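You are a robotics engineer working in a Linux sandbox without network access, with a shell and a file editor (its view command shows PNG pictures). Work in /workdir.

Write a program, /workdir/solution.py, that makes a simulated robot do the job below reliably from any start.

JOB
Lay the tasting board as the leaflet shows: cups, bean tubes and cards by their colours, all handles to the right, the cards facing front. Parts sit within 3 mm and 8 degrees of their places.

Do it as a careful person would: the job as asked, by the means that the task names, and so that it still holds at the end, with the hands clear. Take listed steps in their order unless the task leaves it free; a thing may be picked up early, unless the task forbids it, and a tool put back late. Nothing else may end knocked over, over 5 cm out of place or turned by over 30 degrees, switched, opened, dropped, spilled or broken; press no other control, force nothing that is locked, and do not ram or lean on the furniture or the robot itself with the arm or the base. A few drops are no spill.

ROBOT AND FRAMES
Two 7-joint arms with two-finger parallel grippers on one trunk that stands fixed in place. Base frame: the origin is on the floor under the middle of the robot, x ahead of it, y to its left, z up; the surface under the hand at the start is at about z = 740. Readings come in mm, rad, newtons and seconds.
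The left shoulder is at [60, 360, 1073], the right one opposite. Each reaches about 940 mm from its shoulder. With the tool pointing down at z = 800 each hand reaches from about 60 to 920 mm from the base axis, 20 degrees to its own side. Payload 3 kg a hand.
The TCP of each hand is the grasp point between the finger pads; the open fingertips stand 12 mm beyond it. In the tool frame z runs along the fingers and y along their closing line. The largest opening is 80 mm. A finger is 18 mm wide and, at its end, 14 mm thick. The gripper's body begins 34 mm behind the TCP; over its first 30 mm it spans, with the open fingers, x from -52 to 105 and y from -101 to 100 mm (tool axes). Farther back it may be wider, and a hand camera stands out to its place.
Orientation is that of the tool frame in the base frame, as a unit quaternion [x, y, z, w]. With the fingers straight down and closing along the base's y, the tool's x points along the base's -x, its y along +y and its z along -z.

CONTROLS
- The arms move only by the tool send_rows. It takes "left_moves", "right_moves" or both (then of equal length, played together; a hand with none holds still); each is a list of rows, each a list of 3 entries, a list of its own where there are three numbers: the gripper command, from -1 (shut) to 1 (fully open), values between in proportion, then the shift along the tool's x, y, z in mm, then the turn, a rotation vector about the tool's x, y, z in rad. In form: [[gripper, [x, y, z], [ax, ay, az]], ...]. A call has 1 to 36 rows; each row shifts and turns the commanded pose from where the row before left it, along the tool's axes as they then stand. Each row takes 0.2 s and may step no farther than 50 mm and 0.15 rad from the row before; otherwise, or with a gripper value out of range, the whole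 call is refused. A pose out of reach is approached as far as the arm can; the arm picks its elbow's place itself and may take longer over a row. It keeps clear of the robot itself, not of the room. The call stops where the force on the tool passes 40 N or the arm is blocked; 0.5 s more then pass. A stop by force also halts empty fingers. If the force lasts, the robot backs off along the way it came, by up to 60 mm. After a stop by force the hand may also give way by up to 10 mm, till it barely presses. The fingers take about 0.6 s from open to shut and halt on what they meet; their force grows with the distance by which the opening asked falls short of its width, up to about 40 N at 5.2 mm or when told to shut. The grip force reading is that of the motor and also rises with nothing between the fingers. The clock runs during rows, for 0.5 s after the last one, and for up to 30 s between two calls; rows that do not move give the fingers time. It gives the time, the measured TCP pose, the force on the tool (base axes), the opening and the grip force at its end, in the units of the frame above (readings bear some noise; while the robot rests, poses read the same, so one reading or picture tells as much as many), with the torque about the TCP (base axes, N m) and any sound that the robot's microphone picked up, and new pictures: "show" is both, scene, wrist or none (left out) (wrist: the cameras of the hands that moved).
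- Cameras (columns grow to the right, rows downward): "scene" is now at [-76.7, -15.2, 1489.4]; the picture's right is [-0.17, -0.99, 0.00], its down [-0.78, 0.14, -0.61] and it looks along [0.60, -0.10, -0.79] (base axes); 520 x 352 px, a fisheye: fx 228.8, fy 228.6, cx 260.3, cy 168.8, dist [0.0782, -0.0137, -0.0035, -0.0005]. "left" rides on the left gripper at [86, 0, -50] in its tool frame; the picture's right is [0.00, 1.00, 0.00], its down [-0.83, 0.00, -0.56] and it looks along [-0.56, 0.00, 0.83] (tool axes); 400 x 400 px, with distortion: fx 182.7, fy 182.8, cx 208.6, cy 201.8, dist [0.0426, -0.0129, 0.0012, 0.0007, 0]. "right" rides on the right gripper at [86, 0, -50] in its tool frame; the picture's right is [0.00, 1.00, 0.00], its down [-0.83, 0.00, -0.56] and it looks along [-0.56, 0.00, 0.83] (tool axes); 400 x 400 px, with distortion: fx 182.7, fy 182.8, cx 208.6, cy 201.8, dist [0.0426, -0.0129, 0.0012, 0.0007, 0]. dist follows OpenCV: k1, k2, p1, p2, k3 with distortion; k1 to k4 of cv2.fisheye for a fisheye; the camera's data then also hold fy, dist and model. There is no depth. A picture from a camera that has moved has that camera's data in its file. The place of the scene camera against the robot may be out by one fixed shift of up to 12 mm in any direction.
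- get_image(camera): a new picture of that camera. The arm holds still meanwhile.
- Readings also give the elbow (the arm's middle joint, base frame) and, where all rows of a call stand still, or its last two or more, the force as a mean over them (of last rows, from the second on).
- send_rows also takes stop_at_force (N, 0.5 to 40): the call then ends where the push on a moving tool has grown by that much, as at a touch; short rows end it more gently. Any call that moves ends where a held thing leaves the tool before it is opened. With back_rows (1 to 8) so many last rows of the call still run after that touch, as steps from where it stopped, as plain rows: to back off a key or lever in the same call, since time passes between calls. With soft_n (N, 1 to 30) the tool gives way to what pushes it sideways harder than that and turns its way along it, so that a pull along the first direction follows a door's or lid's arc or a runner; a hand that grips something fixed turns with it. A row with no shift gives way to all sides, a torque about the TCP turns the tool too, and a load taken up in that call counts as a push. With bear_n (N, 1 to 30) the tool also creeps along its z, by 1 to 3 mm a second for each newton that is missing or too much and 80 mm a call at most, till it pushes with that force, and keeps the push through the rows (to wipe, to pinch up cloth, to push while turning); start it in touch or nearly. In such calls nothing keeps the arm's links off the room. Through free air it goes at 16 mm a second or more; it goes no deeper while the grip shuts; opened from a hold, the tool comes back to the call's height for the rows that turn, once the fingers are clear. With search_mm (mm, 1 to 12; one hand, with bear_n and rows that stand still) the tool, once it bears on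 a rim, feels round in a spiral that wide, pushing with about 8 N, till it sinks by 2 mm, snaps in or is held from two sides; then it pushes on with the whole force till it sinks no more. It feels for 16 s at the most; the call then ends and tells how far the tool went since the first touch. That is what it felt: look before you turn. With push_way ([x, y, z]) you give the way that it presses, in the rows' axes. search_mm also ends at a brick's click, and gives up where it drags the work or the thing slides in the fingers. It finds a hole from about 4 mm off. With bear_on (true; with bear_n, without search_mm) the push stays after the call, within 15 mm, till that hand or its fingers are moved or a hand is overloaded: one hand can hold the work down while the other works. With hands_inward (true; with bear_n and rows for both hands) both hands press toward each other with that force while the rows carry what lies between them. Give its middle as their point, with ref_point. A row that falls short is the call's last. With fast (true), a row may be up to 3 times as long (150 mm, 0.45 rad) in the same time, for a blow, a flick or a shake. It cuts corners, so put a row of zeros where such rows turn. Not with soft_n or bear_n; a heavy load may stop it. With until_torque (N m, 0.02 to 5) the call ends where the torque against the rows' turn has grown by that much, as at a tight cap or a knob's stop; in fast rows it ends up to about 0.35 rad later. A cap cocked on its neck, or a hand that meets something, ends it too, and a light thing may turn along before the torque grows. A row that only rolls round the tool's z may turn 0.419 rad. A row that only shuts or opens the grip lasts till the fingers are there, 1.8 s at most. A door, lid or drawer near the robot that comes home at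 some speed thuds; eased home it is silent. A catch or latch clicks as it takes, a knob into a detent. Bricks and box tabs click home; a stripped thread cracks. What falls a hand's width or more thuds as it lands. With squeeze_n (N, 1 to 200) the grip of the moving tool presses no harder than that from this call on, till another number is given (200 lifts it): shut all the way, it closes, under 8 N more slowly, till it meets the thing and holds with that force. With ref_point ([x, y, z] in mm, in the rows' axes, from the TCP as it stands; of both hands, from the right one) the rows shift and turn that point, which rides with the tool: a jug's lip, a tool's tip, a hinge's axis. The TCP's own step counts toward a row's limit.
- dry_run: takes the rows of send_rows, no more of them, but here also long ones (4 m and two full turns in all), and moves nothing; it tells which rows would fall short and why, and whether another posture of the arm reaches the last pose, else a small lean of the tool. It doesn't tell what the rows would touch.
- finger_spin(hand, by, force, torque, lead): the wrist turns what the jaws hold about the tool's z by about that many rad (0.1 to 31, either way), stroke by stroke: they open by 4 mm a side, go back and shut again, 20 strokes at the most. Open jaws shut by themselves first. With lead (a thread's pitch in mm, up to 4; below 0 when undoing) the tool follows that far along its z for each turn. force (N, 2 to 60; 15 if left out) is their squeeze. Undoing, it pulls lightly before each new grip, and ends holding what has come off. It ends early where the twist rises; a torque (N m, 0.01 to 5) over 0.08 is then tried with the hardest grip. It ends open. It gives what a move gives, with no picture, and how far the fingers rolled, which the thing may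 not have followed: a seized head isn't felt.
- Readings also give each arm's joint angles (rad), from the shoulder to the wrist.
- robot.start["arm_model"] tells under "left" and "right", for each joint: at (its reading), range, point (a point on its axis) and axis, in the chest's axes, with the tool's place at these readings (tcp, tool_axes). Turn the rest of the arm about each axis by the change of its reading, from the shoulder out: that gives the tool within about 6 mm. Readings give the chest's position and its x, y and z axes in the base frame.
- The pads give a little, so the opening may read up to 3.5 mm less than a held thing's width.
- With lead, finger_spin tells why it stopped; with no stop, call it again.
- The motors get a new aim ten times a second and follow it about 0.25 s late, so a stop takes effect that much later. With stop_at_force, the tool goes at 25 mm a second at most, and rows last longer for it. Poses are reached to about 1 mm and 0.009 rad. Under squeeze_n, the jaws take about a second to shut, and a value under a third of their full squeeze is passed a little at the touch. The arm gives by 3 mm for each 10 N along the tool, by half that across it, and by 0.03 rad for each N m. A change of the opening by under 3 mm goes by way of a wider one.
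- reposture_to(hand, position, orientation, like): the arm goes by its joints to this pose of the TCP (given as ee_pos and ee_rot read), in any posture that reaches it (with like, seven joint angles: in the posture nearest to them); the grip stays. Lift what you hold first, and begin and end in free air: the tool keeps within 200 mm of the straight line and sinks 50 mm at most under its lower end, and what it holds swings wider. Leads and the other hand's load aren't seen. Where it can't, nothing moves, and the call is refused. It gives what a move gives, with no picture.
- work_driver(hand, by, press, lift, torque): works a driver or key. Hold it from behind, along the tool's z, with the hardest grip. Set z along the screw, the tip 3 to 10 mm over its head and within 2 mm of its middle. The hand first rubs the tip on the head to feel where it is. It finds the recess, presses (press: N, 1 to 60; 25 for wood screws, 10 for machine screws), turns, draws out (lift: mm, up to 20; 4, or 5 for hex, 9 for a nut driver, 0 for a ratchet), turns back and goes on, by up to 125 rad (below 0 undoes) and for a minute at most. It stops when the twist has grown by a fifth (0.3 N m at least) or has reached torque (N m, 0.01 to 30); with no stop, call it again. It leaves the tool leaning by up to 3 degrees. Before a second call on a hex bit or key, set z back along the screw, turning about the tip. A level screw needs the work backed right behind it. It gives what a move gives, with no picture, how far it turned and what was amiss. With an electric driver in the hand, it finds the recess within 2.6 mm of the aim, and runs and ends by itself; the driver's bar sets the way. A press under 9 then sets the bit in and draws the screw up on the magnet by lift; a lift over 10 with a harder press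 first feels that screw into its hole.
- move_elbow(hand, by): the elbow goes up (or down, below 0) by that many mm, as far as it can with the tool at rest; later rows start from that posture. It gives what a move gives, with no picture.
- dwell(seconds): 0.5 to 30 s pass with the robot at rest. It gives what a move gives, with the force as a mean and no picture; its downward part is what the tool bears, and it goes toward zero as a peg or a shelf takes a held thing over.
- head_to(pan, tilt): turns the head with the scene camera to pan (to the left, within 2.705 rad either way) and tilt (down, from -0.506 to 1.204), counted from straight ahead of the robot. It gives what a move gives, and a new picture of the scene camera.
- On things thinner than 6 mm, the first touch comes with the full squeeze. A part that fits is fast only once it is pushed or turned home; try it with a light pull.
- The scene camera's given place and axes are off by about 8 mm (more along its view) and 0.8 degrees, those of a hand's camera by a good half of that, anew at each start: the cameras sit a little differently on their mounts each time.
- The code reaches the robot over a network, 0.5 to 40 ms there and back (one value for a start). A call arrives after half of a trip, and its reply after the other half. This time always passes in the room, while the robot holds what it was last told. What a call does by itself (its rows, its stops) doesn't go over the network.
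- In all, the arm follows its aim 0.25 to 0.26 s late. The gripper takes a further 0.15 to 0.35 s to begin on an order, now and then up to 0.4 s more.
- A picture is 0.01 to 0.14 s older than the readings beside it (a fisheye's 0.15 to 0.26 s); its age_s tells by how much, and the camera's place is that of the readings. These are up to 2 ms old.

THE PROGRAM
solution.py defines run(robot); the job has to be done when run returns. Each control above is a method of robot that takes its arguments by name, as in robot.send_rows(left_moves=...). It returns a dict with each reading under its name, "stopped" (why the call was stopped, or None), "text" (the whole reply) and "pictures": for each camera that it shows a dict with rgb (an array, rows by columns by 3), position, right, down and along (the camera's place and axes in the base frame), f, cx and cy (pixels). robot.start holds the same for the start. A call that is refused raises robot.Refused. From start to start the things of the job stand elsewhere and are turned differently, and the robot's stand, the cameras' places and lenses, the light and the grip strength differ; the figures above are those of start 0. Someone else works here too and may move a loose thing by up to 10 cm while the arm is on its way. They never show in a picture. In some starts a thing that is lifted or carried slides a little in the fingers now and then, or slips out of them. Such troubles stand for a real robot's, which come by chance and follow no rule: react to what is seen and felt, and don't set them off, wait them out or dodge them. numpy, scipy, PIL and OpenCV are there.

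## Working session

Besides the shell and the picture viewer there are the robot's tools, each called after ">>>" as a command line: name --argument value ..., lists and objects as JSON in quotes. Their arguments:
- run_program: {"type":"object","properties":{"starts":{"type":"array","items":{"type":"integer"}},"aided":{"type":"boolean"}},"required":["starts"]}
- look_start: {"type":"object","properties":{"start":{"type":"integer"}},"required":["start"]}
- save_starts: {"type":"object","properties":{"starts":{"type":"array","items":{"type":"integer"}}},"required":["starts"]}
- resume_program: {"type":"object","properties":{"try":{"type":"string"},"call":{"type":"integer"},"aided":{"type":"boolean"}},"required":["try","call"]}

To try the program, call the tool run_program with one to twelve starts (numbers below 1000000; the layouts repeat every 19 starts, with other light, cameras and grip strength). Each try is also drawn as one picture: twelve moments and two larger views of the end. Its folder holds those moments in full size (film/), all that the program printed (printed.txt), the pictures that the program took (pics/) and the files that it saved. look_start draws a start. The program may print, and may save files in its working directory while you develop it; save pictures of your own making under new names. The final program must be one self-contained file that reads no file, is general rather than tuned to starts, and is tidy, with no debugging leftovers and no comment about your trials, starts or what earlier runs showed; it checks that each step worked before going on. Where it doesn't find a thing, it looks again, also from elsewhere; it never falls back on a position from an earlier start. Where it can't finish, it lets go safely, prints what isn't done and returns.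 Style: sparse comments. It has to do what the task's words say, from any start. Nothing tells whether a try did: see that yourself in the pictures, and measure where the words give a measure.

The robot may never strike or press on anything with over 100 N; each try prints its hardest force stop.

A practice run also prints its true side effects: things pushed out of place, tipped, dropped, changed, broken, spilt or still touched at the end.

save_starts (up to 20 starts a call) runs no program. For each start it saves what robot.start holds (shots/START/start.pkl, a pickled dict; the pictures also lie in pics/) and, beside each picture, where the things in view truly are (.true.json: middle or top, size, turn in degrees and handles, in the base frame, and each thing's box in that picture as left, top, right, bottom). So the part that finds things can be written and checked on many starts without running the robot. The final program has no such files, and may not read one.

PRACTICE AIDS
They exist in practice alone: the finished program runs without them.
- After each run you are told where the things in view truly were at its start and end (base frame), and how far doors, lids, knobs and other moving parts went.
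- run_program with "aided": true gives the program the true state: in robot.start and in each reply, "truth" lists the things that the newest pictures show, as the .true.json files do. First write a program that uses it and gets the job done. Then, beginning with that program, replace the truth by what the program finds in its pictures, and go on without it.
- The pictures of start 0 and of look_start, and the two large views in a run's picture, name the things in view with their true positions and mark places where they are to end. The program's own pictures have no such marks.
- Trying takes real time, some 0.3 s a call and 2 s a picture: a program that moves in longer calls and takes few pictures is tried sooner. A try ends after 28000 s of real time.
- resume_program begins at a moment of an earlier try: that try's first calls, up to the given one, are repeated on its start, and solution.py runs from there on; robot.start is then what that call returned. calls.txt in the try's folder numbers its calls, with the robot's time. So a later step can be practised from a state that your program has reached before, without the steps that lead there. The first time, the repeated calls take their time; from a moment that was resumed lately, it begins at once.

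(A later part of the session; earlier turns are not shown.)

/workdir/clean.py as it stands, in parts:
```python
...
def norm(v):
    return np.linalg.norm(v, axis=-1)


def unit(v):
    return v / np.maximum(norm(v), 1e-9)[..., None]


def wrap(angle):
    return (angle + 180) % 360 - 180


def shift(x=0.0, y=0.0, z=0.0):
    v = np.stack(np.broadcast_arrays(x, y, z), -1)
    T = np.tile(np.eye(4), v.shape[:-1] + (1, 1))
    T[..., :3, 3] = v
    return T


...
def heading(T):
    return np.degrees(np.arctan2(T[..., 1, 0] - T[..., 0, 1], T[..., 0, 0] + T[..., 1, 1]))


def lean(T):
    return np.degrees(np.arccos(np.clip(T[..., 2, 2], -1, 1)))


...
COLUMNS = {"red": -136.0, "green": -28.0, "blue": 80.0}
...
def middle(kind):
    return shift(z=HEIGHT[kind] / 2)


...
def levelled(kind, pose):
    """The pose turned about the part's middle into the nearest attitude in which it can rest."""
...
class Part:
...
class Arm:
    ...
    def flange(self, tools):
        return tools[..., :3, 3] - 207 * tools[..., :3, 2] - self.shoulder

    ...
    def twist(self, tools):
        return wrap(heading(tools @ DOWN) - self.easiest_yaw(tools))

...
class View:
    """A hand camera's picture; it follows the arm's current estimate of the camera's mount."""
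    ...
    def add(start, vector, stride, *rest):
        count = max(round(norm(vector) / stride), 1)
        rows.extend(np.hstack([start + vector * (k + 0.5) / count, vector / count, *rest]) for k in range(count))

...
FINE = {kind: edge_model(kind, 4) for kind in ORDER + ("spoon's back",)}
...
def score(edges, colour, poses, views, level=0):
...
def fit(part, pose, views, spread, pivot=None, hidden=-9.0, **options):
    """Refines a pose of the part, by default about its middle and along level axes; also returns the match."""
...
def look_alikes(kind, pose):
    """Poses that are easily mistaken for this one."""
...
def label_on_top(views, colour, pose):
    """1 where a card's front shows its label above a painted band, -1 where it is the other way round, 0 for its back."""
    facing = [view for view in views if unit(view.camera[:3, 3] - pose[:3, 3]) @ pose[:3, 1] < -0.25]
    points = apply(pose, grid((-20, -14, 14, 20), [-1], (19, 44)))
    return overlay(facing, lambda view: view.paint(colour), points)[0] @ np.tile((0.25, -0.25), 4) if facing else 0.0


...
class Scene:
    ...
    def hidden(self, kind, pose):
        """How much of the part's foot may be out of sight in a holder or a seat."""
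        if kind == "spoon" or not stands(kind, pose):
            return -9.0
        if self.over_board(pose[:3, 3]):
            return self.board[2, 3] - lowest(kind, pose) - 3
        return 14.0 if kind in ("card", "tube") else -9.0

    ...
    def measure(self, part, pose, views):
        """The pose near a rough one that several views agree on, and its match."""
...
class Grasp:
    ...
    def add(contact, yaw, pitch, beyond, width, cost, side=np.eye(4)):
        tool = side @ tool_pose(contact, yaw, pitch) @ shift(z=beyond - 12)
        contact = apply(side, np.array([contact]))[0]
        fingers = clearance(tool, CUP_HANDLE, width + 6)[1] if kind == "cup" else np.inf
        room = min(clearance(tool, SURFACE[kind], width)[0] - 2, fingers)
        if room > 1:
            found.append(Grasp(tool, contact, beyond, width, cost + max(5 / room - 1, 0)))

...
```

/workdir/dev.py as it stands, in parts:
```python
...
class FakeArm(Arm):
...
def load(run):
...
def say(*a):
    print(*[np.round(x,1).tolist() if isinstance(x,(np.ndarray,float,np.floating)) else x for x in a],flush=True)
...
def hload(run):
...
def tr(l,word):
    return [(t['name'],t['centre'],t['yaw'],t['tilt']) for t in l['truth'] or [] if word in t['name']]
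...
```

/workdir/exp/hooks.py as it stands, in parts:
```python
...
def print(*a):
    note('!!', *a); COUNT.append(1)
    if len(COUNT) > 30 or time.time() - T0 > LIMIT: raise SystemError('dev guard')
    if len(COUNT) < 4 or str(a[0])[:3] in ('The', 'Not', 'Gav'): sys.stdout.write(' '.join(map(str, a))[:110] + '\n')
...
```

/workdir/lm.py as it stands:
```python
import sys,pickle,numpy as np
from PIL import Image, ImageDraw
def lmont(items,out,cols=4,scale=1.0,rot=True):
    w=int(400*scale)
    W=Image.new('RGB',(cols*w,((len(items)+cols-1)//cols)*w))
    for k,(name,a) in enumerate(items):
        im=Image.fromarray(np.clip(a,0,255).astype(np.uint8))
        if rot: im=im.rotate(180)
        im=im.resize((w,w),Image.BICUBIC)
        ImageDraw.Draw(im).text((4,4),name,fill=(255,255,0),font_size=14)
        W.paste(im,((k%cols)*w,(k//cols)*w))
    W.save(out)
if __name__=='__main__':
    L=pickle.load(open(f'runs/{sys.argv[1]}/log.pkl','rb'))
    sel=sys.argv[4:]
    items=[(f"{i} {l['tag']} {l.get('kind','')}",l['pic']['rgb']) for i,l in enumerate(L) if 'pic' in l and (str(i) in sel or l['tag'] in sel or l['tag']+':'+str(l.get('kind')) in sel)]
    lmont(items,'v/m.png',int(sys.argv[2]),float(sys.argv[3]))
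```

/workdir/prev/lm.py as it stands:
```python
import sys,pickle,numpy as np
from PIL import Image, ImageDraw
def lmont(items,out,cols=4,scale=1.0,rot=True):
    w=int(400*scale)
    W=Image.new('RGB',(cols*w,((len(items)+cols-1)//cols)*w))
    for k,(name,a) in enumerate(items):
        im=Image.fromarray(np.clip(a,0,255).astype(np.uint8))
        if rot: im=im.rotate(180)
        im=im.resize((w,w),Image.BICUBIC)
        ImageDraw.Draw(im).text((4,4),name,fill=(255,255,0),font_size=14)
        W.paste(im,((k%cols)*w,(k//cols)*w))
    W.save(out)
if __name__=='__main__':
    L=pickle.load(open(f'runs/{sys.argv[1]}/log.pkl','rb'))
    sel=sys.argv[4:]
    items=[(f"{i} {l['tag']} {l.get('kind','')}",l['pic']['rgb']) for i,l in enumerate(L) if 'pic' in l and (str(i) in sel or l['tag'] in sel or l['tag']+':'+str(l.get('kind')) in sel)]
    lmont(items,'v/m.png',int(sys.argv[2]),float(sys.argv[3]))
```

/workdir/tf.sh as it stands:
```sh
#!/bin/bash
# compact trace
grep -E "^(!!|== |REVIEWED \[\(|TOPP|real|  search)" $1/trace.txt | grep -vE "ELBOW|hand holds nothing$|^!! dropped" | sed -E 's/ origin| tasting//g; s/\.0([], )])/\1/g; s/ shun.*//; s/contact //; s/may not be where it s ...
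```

View /workdir/v/m.png

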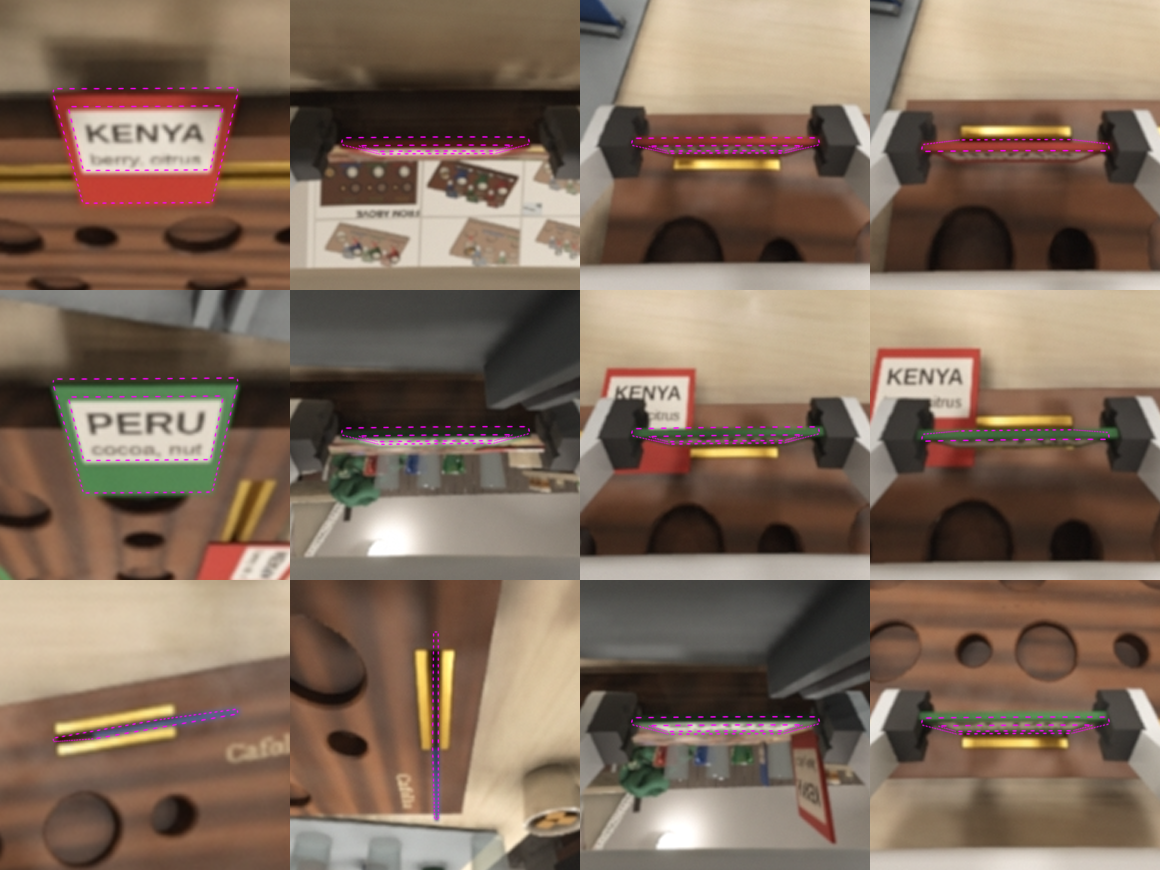

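```bash
cd /workdir; export OMP_NUM_THREADS=1; cat > t_cs.py <<'EOF'
# collects review groups that show a card not in its holder: cards.pkl
from dev import *
out=[]
for run in sys.argv[1:]:
    L,arms,sc=hload(run); i=0; seen=set()
    while i<len(L)-6:
        if all(L[k]['tag']=='look_round' for k in range(i,i+5)):
            for word in COLUMNS:
                t=[x for k in range(i,i+5) for x in tr(L[k],word+' origin')]
                if not t: continue
                c=np.array(t[0][1]); key=(word,tuple((c//4).tolist()),t[0][2]//8)
                cam=np.mean([L[k]['tool'][:2,3] for k in range(i,i+5)],0)
                if key in seen or (t[0][3]<8 and abs(c[2]-779)<1.1) or norm(cam-c[:2])>70: continue
                seen.add(key); T=[p[2] for p in L[i]['parts'] if p[:2]==('card',word)][0]
                out.append(dict(run=run,i=i,word=word,t=t[0][1:],T=T,board=L[i]['board'],views=[dict(hand=L[k]['hand'],mount=arms[L[k]['hand']].mount,white=arms[L[k]['hand']].white,pic=L[k]['pic'],tool=L[k]['tool'],width=L[k]['width']) for k in range(i,i+5)]))
            i+=5
        else: i+=1
pickle.dump(out,open('cards.pkl','wb')); print(len(out))
EOF
python t_cs.py $(ls runs | grep 037_) 036_start69 036_start84 036_start74 036_start79; cat >> dev.py <<'EOF'
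def cards():
    for d in pickle.load(open('cards.pkl','rb')):
        vs=[]
        for c in d['views']:
            a=FakeArm(c['hand']); a.mount=c['mount']; a.white=c['white']; a.l=c; vs.append(View(c['pic'],a))
        sc=Scene(); sc.board=d['board']; yield dict(d,views=vs,sc=sc)
EOF
cat > t_a.py <<'EOF'
from dev import *
for d in cards():
    c,yaw,tilt=d['t']; sc=d['sc']; T=d['T']; part=Part('card',d['word']); vs=d['views']
    if T is None or norm((T@middle('card'))[:3,3]-c)>8: continue
    if c[2]>769 and (tilt>170 or tilt<10):
        P,m=fit(part,T,vs,(3,3,2,3,0,6),hidden=sc.hidden('card',T),levels=(2,1,1,1,0),count=100)
        V=look_alikes('card',P); R,m2=sc.measure(part,T,vs); ok=(lean(R)>90)==(tilt>90) and (tilt>90 or abs(wrap(heading(R)-yaw))<20)
        if not ok or tilt>170: say('OK ' if ok else 'BAD',d['run'],d['i'],d['word'],yaw,tilt,int(lean(T)),(score(FINE['card'],d['word'],V,vs,1)*100).round().astype(int),np.array([label_on_top(vs,d['word'],v) for v in V]),int(m2*100),int(lean(R)),round(R[0,1]))
    elif c[2]<769:
        R,m2=sc.measure(part,T,vs); e=(R@middle('card'))[:3,3]-c
        if abs(e[2])>1.5: say('Z  ',d['run'],d['i'],d['word'],d['t'],e,lean(R),int(m2*100),int(100*fit(part,shift(z=-e[2])@levelled('card',R),vs,(1.5,1.5,0,0,0,3))[1]))
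EOF
python t_a.py
```

```text
121
Z   037_start69 51 blue ([467.0, -194.0, 765.0], -174.0, 90) [-1.0, -0.3, 1.8] 90.3 161 150
BAD 037_start72 128 blue -81.0 180 0 [46, 17, 38, 28, 24, -2, 23, -11] [0.0, 0.0, 0.0, 0.0, -0.1, -0.0, 0.2, 0.0] 85 0 -1
BAD 037_start74 91 green -86.0 180 0 [69, 56, 53, 44, 29, 5, 27, 12] [0.0, 0.0, 0.0, 0.0, 0.0, -0.0, 0.0, 0.0] 143 0 -1
OK  037_start74 106 green 94.0 180 0 [34, 18, 48, 25, 55, 29, 34, 18] [-1.0, 0.0, 1.0, 0.0, 0.0, 0.0, 0.0, 0.0] 118 179 1
Z   037_start76 50 blue ([612.0, -128.0, 765.0], -98.0, 90) [0.6, 0.7, 2.1] 89.2 159 144
Z   037_start76 73 red ([660.0, -242.0, 765.0], 0.0, 90) [-0.4, -0.2, 2.5] 92.2 116 103
BAD 037_start76 103 blue -89.0 180 0 [66, 38, 55, 52, 23, 6, 27, -1] [0.0, 0.0, 0.0, 0.0, 0.0, 0.0, 0.0, -0.0] 134 0 -1
OK  037_start76 112 blue 90.0 180 0 [31, 20, 45, 12, 52, 9, 37, 23] [-1.0, 0.0, 1.0, 0.0, 0.0, 0.0, 0.0, 0.0] 110 179 1
BAD 037_start76 130 red -89.0 180 0 [50, 45, 39, 32, 16, -1, 19, 5] [0.0, 0.0, 0.0, 0.0, 0.0, 0.0, 0.0, -0.0] 92 0 -1
OK  037_start76 139 red 91.0 180 0 [24, 6, 31, 14, 36, 14, 20, 3] [-1.0, 0.0, 0.9, 0.0, 0.0, 0.0, 0.0, 0.0] 77 179 1
Z   037_start79 102 red ([575.0, 25.0, 765.0], -112.0, 90) [0.7, 0.6, 4.1] 87.6 94 77
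Z   037_start79 164 red ([553.0, -30.0, 765.0], -116.0, 90) [0.3, 1.5, 3.1] 91.9 102 89
BAD 037_start84 97 blue -90.0 180 0 [53, 29, 44, 29, 26, -3, 27, -3] [0.0, 0.0, 0.0, 0.0, 0.0, 0.0, 0.0, -0.0] 97 1 -1
OK  037_start84 106 blue 90.0 180 0 [35, 15, 45, 15, 39, 5, 32, 4] [-1.0, 0.0, 1.0, 0.0, 0.0, 0.0, 0.0, 0.0] 102 178 1
BAD 037_start85 110 green -90.0 180 0 [50, 25, 40, 25, 25, -6, 24, -8] [0.0, 0.0, 0.0, 0.0, -0.0, -0.0, 0.1, 0.0] 93 0 -1
OK  037_start85 119 green 90.0 180 0 [33, 14, 41, 13, 34, -2, 26, -2] [-1.0, 0.0, 0.9, 0.0, 0.0, 0.0, 0.0, 0.0] 98 178 1
OK  036_start84 358 blue 90.0 177 0 [34, 20, 37, 20, 34, -1, 25, -1] [-0.9, 0.0, 0.7, -0.0, 0.0, 0.0, 0.0, 0.0] 85 175 1
Z   036_start79 427 blue ([700.0, -45.0, 760.0], -124.0, 68) [-0.4, -0.3, 2.1] 69.3 135 40
```

```bash
cd /workdir; sed -n '/== plan 979 /,$p' runs/037_start72/trace.txt | grep -vE "^   (down|load)|measure" | cut -c1-220 | head -24; for s in 79 84 85; do echo "#### $s"; ./tf.sh runs/037_start$s 120| grep -vE "search.*\[\]|search (spoon|glass)" | awk '!(/^REVIEWED/ && s[$0]++)' | head -44; done
```

```text
== plan 979 green card right contact [0.0, 0.0, 56.0] tilt 29.7 60.0 cost 11.5 seat [546.4, -129.9, 749.3] 0.0 shun 4 took 0.7 real 905
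   sight 170 green card m 131 d [0.2, 0.1]
   sight 171 green card m 36 d [5.7, 0.3]
   board fit 1 88 [0.6, -0.2]
   elbow right [288.9, -203.2, 1250.2] [-0.4, -0.5, 0.5]
!!ELBOW 1094 right [300.1, -229.1, 1255.3] [627.4, -253.2, 847.6] 97.0 [0.665, 0.764, -0.564, 1.627, -2.841, -0.572, 0.463] None True
!! the right arm stopped: out of reach
!!ELBOW 1098 right [299.3, -229.4, 1254.6] [628.1, -255.0, 850.3] 97.2 [0.661, 0.761, -0.56, 1.625, -2.85, -0.578, 0.466] None True
!! the right arm stopped: out of reach
== DIG green card []
!!ELBOW 1115 right [294.3, -230.3, 1261.1] [627.0, -254.9, 859.2] 97.0 [0.67, 0.737, -0.569, 1.644, -2.852, -0.572, 0.464] None True
!! the right arm stopped: out of reach
!!ELBOW 1117 right [283.7, -224.8, 1270.8] [622.5, -254.5, 871.3] 92.1 [0.731, 0.717, -0.628, 1.67, -2.843, -0.576, 0.543] None True
!! the right arm stopped: out of reach
   elbow right [283.7, -224.8, 1270.8] [0.0, 0.2, 0.1]
!!ELBOW 1120 right [281.6, -218.2, 1271.8] [620.4, -256.1, 874.2] 89.4 [0.754, 0.714, -0.656, 1.684, -2.836, -0.574, 0.583] None True
!! the right arm stopped: out of reach
   elbow right [281.6, -218.2, 1271.8] [0.1, 0.0, -0.1]
!!ELBOW 1123 right [280.9, -219.5, 1272.0] [620.7, -258.0, 875.6] 86.8 [0.771, 0.719, -0.679, 1.688, -2.827, -0.572, 0.62] None True
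!! the right arm stopped: out of reach
   elbow right [280.9, -219.5, 1272.0] [0.0, 0.1, 0.0]
!!ELBOW 1126 right [273.4, -214.0, 1266.9] [619.5, -258.4, 878.2] 84.2 [0.796, 0.719, -0.705, 1.696, -2.819, -0.572, 0.661] None True
!! the right arm stopped: out of reach
  search green card [(151, 596, -240, 766, 87), (91, 668, -272, 764, 89), (61, 652, -263, 763, 4)] 5 s
#### 79
== plan 5 red card left [0, 0, 56] tilt 0 0 cost 2.8 seat [680, 243.7, 750.4] 0
!!DROP red card 5 [622.8, 28, 805.7]
  search red card [(94, 553, 55, 769, 89)] 17 s
REVIEWED [('red card', [581, 41, 765], -113, 90)]
== plan 34 red card left [0, 0, 33] tilt 0.7 0 cost 3.6 HALT [522.4, 34.6, 765.4] 90
== plan 56 red card left [0, 0, 25] tilt 1.8 0 cost 3.9 HALT [524.2, 74.6, 765.4] 90
== plan 86 red card right [0, 0, 33] tilt 2.3 0 cost 3.9 HALT [522.4, 34.6, 765.4] 90
  search red card [(92, 610, 30, 770, 91)] 9 s
== plan 118 green card right [0, 0, 56] tilt 0.2 0 cost 3.2 seat [675.1, 135.8, 750.4] 0
!!DROP green card 33 [662, 40.1, 804.3]
  search green card [(148, 684, 37, 771, 118)] 4 s
REVIEWED [('red card', [581, 41, 765], -113, 90), ('green card', [711, 35, 756], -93, 118)]
== DIG green card []
REVIEWED [('green card', [711, 35, 756], -93, 118)]
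!! no way was found to move the green card
== plan 164 blue card right [0, 0, 56] tilt 15 15 cost 1.6 seat [670.2, 27.9, 750.4] 0
!!DROP blue card 45 [618, -50.4, 804.2]
  search blue card [(172, 615, -51, 765, 89), (45, 592, -50, 765, 89)] 5 s
REVIEWED [('red card', [581, 41, 765], -113, 90), ('blue card', [583, -51, 765], -91, 90)]
== plan 196 blue card right [0, 0, 33] tilt 0 0 cost 3.5 HALT [520.6, -5.3, 765.4] 90
REVIEWED [('red card', [581, 41, 765], -113, 90), ('blue card', [489, -5, 765], -92, 90)]
== plan 227 blue card left [0, 0, 56] tilt 55 35 cost 3.7 seat [670.2, 27.9, 750.4] 0
== plan 275 blue card left [0, 0, 56] tilt 0.1 0 cost 0.5 seat [670.2, 27.9, 750.4] 0
!! the blue card ?
== plan 316 red card left [0, 0, 25] tilt 2.2 0 cost 3.8 HALT [522.4, 34.6, 765.4] 90
  search red card [(94, 546, 36, 768, 88)] 13 s
REVIEWED [('red card', [574, 23, 765], -112, 90), ('green card', [711, 35, 756], -93, 118)]
== plan 341 red card left [0, 0, 33] tilt 1.7 0 cost 3.5 HALT [522.4, 34.6, 765.4] 90
REVIEWED [('red card', [574, 23, 765], -112, 90)]
== plan 367 red card right [0, 0, 33] tilt 1.9 0 cost 3.8 HALT [520.6, -5.3, 765.4] 90
== plan 399 red card left [0, 0, 25] tilt 1.8 0 cost 3.8 HALT [522.4, 34.6, 765.4] 90
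  search red card [(94, 604, 14, 770, 92)] 7 s
REVIEWED [('red card', [575, 25, 765], -112, 90)]
== DIG green card []
!! no way was found to move the green card
== plan 437 red card left [0, 0, 25] tilt 2.4 0 cost 3.7 HALT [522.4, 34.6, 765.4] 90
  search red card [(98, 538, 15, 768, 88)] 6 s
REVIEWED [('red card', [567, 2, 765], -111, 90)]
== plan 464 red card left [0, 0, 33] tilt 1.7 0 cost 3.6 HALT [522.4, 34.6, 765.4] 90
REVIEWED [('red card', [564, -4, 765], -114, 90)]
== plan 487 red card left [0, 0, 25] tilt 1.3 0 cost 3.6 HALT [520.6, -5.3, 765.4] 90
== plan 513 red card right [0, 0, 33] tilt 1.4 0 cost 3.7 HALT [520.6, -5.3, 765.4] 90
  search red card [(97, 593, -16, 769, 91)] 4 s
== DIG green card []
#### 84
== plan 4 red card right [0, 0, 56] tilt 0.6 0 cost 2.5 seat [576.6, 80, 750.2] 0
!!DROP red card 5 [541.8, -120.3, 882.2]
  search red card [(93, 524, -112, 769, 90)] 6 s
== plan 55 red card right [0, 0, 25] tilt 0.6 0 cost 3.9 HALT [428.6, 64, 765.2] 90
REVIEWED [('red card', [493, -104, 765], -105, 90)]
== plan 104 red card left [0, 0, 33] tilt 2.6 0 cost 4.1 HALT [428.6, 64, 765.2] 90
REVIEWED [('red card', [399, 64, 765], -90, 90)]
== plan 146 red card left [0, 0, 56] tilt 55 35 cost 4.2 seat [576.6, 80, 750.2] 0
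== plan 188 green card right [0, 0, 56] tilt 14.9 15 cost 1.3 seat [576.6, -28, 750.2] 0
!!DROP green card 62 [605.8, -255.9, 803.3]
  search green card [(66, 613, -244, 751, 95)] 3 s
REVIEWED [('green card', [616, -214, 756], 180, 90)]
== DIG green card []
!! no way was found to move the green card
== plan 239 blue card right [0, 0, 56] tilt 0.2 0 cost 2.4 seat [576.6, -136, 750.2] 0
!!DROP blue card 79 [571.3, -142.7, 803]
  search blue card [(143, 506, -139, 765, 90)] 7 s
REVIEWED [('green card', [616, -214, 756], 180, 90), ('blue card', [537, -139, 765], -90, 90)]
== plan 271 blue card right [0, 0, 33] tilt 0 0 cost 3.8 HALT [429.6, -217, 765.2] 90
REVIEWED [('blue card', [429, -248, 765], -180, 90)]
== plan 307 blue card right [0, 0, 56] tilt 30 60 cost 5.5 seat [576.6, -136, 750.2] 0
REVIEWED [('green card', [616, -214, 756], 180, 90), ('blue card', [575, -135, 781], -90, 180)]
!! the blue card ?
== plan 343 blue card right [0, 0, 56] tilt 1.3 0 cost 0.5 seat [576.6, -136, 750.2] 0
REVIEWED [('green card', [617, -214, 756], 180, 90), ('blue card', [576, -136, 781], 90, 180)]
== DIG green card []
!! no way was found to move the green card
== DIG green card []
  search green card [(84, 649, -215, 747, 69), (52, 582, -214, 741, 89)] 13 s
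!! no way was found to move the green card
== plan 394 green card right [0, 0, 25] tilt 20.7 0 cost 4.2 HALT [429.6, -217, 765.2] 90
== DIG green card []
!! no way was found to move the green card
== DIG green card []
!! no way was found to move the green card
== DIG green card []
!! no way was found to move the green card
== DIG green card []
!! no way was found to move the green card
== DIG green card []
  search green card [(70, 613, -246, 749, 89)] 6 s
!! no way was found to move the green card
  search green card [(73, 651, -214, 747, 71)] 3 s
  search blue card [(79, 577, -136, 812, 179)] 2 s
#### 85
== plan 5 red card right [0, 0, 56] tilt 0.8 0 cost 2.6 seat [564.2, 128.9, 750.2] 0
!!DROP red card 5 [538.3, 49.5, 804.7]
  search red card [(112, 534, 40, 765, 90), (85, 613, 32, 765, 89)] 18 s
REVIEWED [('red card', [564, 37, 765], -95, 90)]
== plan 42 red card left [0, 0, 33] tilt 0 0 cost 4.2 HALT [415.5, -46.6, 765.2] 90
REVIEWED [('red card', [384, -46, 765], 91, 90)]
== plan 89 red card left [0, 0, 56] tilt 55 35 cost 4 seat [564.2, 128.9, 750.2] 0
== plan 151 green card right [0, 0, 56] tilt 0.5 0 cost 1.9 seat [563.7, 20.9, 750.2] 0
!!DROP green card 31 [571.4, 14.7, 806.1]
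  search green card [(169, 599, 33, 765, 89), (39, 562, 21, 765, 89)] 4 s
REVIEWED [('green card', [568, 23, 765], -72, 90)]
== nudge green card [598.7, 32.7, 765.2] [15.5, 0, -12.6] 0.0
REVIEWED [('green card', [554, 33, 765], -73, 90)]
== plan 215 blue card right [0, 0, 56] tilt 1.1 0 cost 2.1 seat [563.3, -87.1, 750.2] 0
!!DROP blue card 43 [533.3, -106.3, 806.2]
  search blue card [(113, 534, -103, 764, 0)] 1 s
== plan 244 blue card right [0, 0, 56] tilt 0 0 cost 0.1 seat [563.3, -87.1, 750.2] 0
!! the blue card ?
== plan 279 blue card right [0, 0, 56] tilt 4 0 cost 0 seat [563.3, -87.1, 750.2] 0
== nudge green card [584.9, 43, 765.2] [31, 0, -25.3] -0.0
  search green card [(160, 505, 38, 765, 89), (39, 542, 50, 765, 89)] 6 s
REVIEWED [('green card', [533, 48, 765], -72, 90)]
== plan 346 red card left [0, 0, 56] tilt 4.2 0 cost 0 seat [564.2, 128.9, 750.2] 0
REVIEWED [('green card', [533, 47, 765], -72, 90)]
!! the red card ?
== plan 383 green card left [0, 0, 33] tilt 0 0 cost 5.3 HALT [449.8, 154.3, 765.2] 90
REVIEWED [('green card', [449, 185, 765], 0, 90)]
== plan 414 green card left [0, 0, 56] tilt 50 40 cost 4.7 seat [563.7, 20.9, 750.2] 0
!! the board may not be where the left hand expects it
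== plan 473 green card left [0, 0, 56] tilt 51 40 cost 4.5 seat [563.7, 21.1, 750.2] 0
REVIEWED [('green card', [562, 22, 781], -90, 180)]
== plan 537 green card left [0, 0, 56] tilt 0.5 0 cost 0.5 seat [563.7, 21.1, 750.2] 0
REVIEWED [('green card', [563, 20, 781], 90, 180)]
== DIG green card []
!! no way was found to move the green card
== DIG green card []
!! no way was found to move the green card
== DIG green card []
!! no way was found to move the green card
== DIG green card []
!! no way was found to move the green card
== DIG green card []
!! no way was found to move the green card
  search green card [(92, 566, 20, 750, 1)] 4 s
```

```bash
cd /workdir; export OMP_NUM_THREADS=1; cat > t_a.py <<'EOF'
from dev import *
rows=[]
for f in sorted(glob.glob('runs/03*/elb.pkl')):
    E=pickle.load(open(f,'rb')); J=np.array([e[9] for e in E])
    if np.abs(J[:,4]).max()>1.3 or J[:,5].min()<0.3: say(f[5:17],'max|j5|',np.abs(J[:,4]).max(),'min j6',J[:,5].min(),'n',(np.abs(J[:,4])>1.8).sum())
    for e in E:
        a=FakeArm(e[1]); T=e[5]; fl=a.flange(T); z=T[:3,2]; rows.append([unit(fl[:2])@z[:2],norm(fl),e[9][5],abs(e[9][4]),np.cross(np.r_[unit(fl[:2]),0],z)[2],unit(fl)@z])
R=np.array(rows)
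for lo in np.arange(0.3,0.9,0.1):
    m=(R[:,0]>lo)&(R[:,0]<lo+.1)
    if m.any(): say(round(lo,1),m.sum(),'j6',np.percentile(R[m,2],[0,10,50]).round(2),'j5',np.percentile(R[m,3],[50,90,100]).round(2))
E=pickle.load(open('runs/037_start72/elb.pkl','rb'))
for e in E:
    if 975<e[0]<1100 and e[2]>5:
        a=FakeArm(e[1]); T=e[5]; fl=a.flange(T); z=T[:3,2]
        say(e[0],e[2],e[3],T[:3,3].round(),int(180-lean(T)),round(unit(fl[:2])@z[:2],2),int(a.twist(T)),e[9],e[7].round()) if e[0]<1000 or e[0]>1085 else None
import pprint; st=pickle.load(open(glob.glob('shots/*/start.pkl')[0],'rb')); pprint.pprint(st['arm_model']['right'],compact=True,width=160)
EOF
python t_a.py
```

```text
035_start54/ max|j5| 0.8 min j6 0.0 n 0
035_start56/ max|j5| 1.6 min j6 -0.0 n 0
035_start58/ max|j5| 0.9 min j6 -0.0 n 0
035_start59/ max|j5| 1.8 min j6 -0.2 n 0
036_start69/ max|j5| 1.9 min j6 -0.1 n 5
036_start70/ max|j5| 0.9 min j6 0.1 n 0
036_start72/ max|j5| 0.9 min j6 -0.1 n 0
036_start74/ max|j5| 2.4 min j6 -0.5 n 18
036_start76/ max|j5| 1.6 min j6 -0.5 n 0
036_start79/ max|j5| 1.3 min j6 -0.6 n 0
036_start84/ max|j5| 2.5 min j6 -0.1 n 9
036_start85/ max|j5| 0.6 min j6 -0.1 n 0
037_start69/ max|j5| 2.5 min j6 0.1 n 17
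037_start70/ max|j5| 2.3 min j6 -0.2 n 10
037_start72/ max|j5| 2.9 min j6 -0.6 n 240
037_start74/ max|j5| 2.6 min j6 -0.3 n 19
037_start76/ max|j5| 2.4 min j6 -0.2 n 10
037_start79/ max|j5| 2.1 min j6 -0.1 n 19
037_start84/ max|j5| 2.5 min j6 0.1 n 17
037_start85/ max|j5| 1.9 min j6 -0.4 n 5
0.3 85 j6 [-0.6, -0.2, 0.3] j5 [0.9, 2.1, 2.6]
0.4 143 j6 [-0.6, -0.4, -0.2] j5 [0.6, 2.1, 2.1]
0.5 211 j6 [-0.6, -0.6, -0.6] j5 [0.1, 1.7, 2.5]
0.6 25 j6 [-0.5, -0.5, 0.5] j5 [2.3, 2.6, 2.6]
0.7 259 j6 [0.2, 0.3, 0.5] j5 [2.7, 2.7, 2.8]
980 9 False [582.0, -159.0, 886.0] 7 -0.1 -35 [0.501, 0.353, -0.131, 2.089, 0.033, 0.826, -0.19] [227.0, -279.0, 1338.0]
981 10 False [602.0, -251.0, 868.0] 11 0.1 12 [0.112, 0.305, 0.075, 2.286, 0.33, 0.454, -1.248] [231.0, -336.0, 1350.0]
982 10 False [625.0, -317.0, 866.0] 29 -0.1 60 [-0.246, 0.438, 0.213, 2.058, 0.565, 0.859, -2.201] [266.0, -391.0, 1324.0]
984 6 False [627.0, -318.0, 792.0] 29 -0.1 60 [-0.246, 0.604, 0.223, 2.021, 0.583, 0.74, -2.265] [304.0, -401.0, 1287.0]
985 9 False [627.0, -317.0, 769.0] 29 -0.1 60 [-0.246, 0.66, 0.229, 2.002, 0.586, 0.707, -2.283] [313.0, -407.0, 1272.0]
988 6 True [627.0, -317.0, 792.0] 29 -0.1 60 [-0.251, 0.607, 0.229, 2.018, 0.574, 0.742, -2.265] [300.0, -404.0, 1288.0]
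989 19 True [613.0, -177.0, 845.0] 3 0.0 68 [0.241, 0.438, 0.084, 2.119, -0.176, 0.565, -1.862] [263.0, -303.0, 1322.0]
990 11 True [593.0, -157.0, 845.0] 33 0.4 89 [0.815, 0.44, -0.499, 2.25, -1.306, 0.164, -1.178] [227.0, -243.0, 1327.0]
991 10 True [543.0, -130.0, 844.0] 59 0.8 111 [0.897, 0.351, -0.377, 2.416, -2.695, 0.634, -0.065] [197.0, -237.0, 1343.0]
994 8 True [542.0, -130.0, 824.0] 52 0.7 111 [0.855, 0.403, -0.356, 2.342, -2.705, 0.485, -0.056] [208.0, -233.0, 1332.0]
996 12 True [543.0, -132.0, 820.0] 52 0.7 112 [0.848, 0.414, -0.353, 2.339, -2.714, 0.49, -0.049] [212.0, -231.0, 1330.0]
1090 13 True [542.0, -128.0, 820.0] 52 0.7 111 [0.766, 0.405, -0.271, 2.337, -2.667, 0.496, -0.12] [219.0, -237.0, 1331.0]
1092 14 True [627.0, -244.0, 848.0] 22 0.3 98 [0.874, 0.843, -0.859, 1.703, -2.445, -0.576, 0.126] [283.0, -190.0, 1244.0]
1094 11 True [627.0, -253.0, 848.0] 19 0.3 96 [0.665, 0.764, -0.564, 1.627, -2.841, -0.572, 0.463] [300.0, -229.0, 1255.0]
1095 19 True [627.0, -254.0, 810.0] 19 0.3 97 [0.737, 0.869, -0.696, 1.651, -2.56, -0.541, 0.244] [306.0, -208.0, 1228.0]
1097 7 False [628.0, -254.0, 835.0] 19 0.3 97 [0.728, 0.822, -0.677, 1.637, -2.653, -0.572, 0.316] [301.0, -215.0, 1240.0]
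{'at': [0.17052, 0.06789, 0.08657, 2.02109, -0.00681, 1.05296, 0.26023],
 'axis': [[0.0, 0.0, 1.0], [-0.1698, 0.9855, 0.0], [0.0668, 0.0115, 0.9977], [-0.2542, 0.9671, 0.0059], [0.8396, 0.2237, -0.495], [-0.2574, 0.9663, 0.0],
          [-0.0001, 0.0, -1.0]],
 'point': [[60.0, -360.0, 0.0], [60.0, -360.0, 0.0], [81.1, -356.4, 315.3], [160.7, -335.4, 309.7], [522.7, -239.5, 191.3], [522.7, -239.5, 191.3],
           [607.8, -216.9, 84.3]],
 'range': [[-2.86234, 2.86234], [-1.72788, 1.72788], [-2.86234, 2.86234], [0.10472, 3.03687], [-2.86234, 2.86234], [-0.57596, 3.12414], [-3.64774, 2.07694]],
 'slides': [False, False, False, False, False, False, False],
 'tcp': [607.8, -216.9, -15.7],
 'tool_axes': [[-1.0, 0.0, 0.0001], [0.0, 1.0, 0.0], [-0.0001, 0.0, -1.0]]}
```

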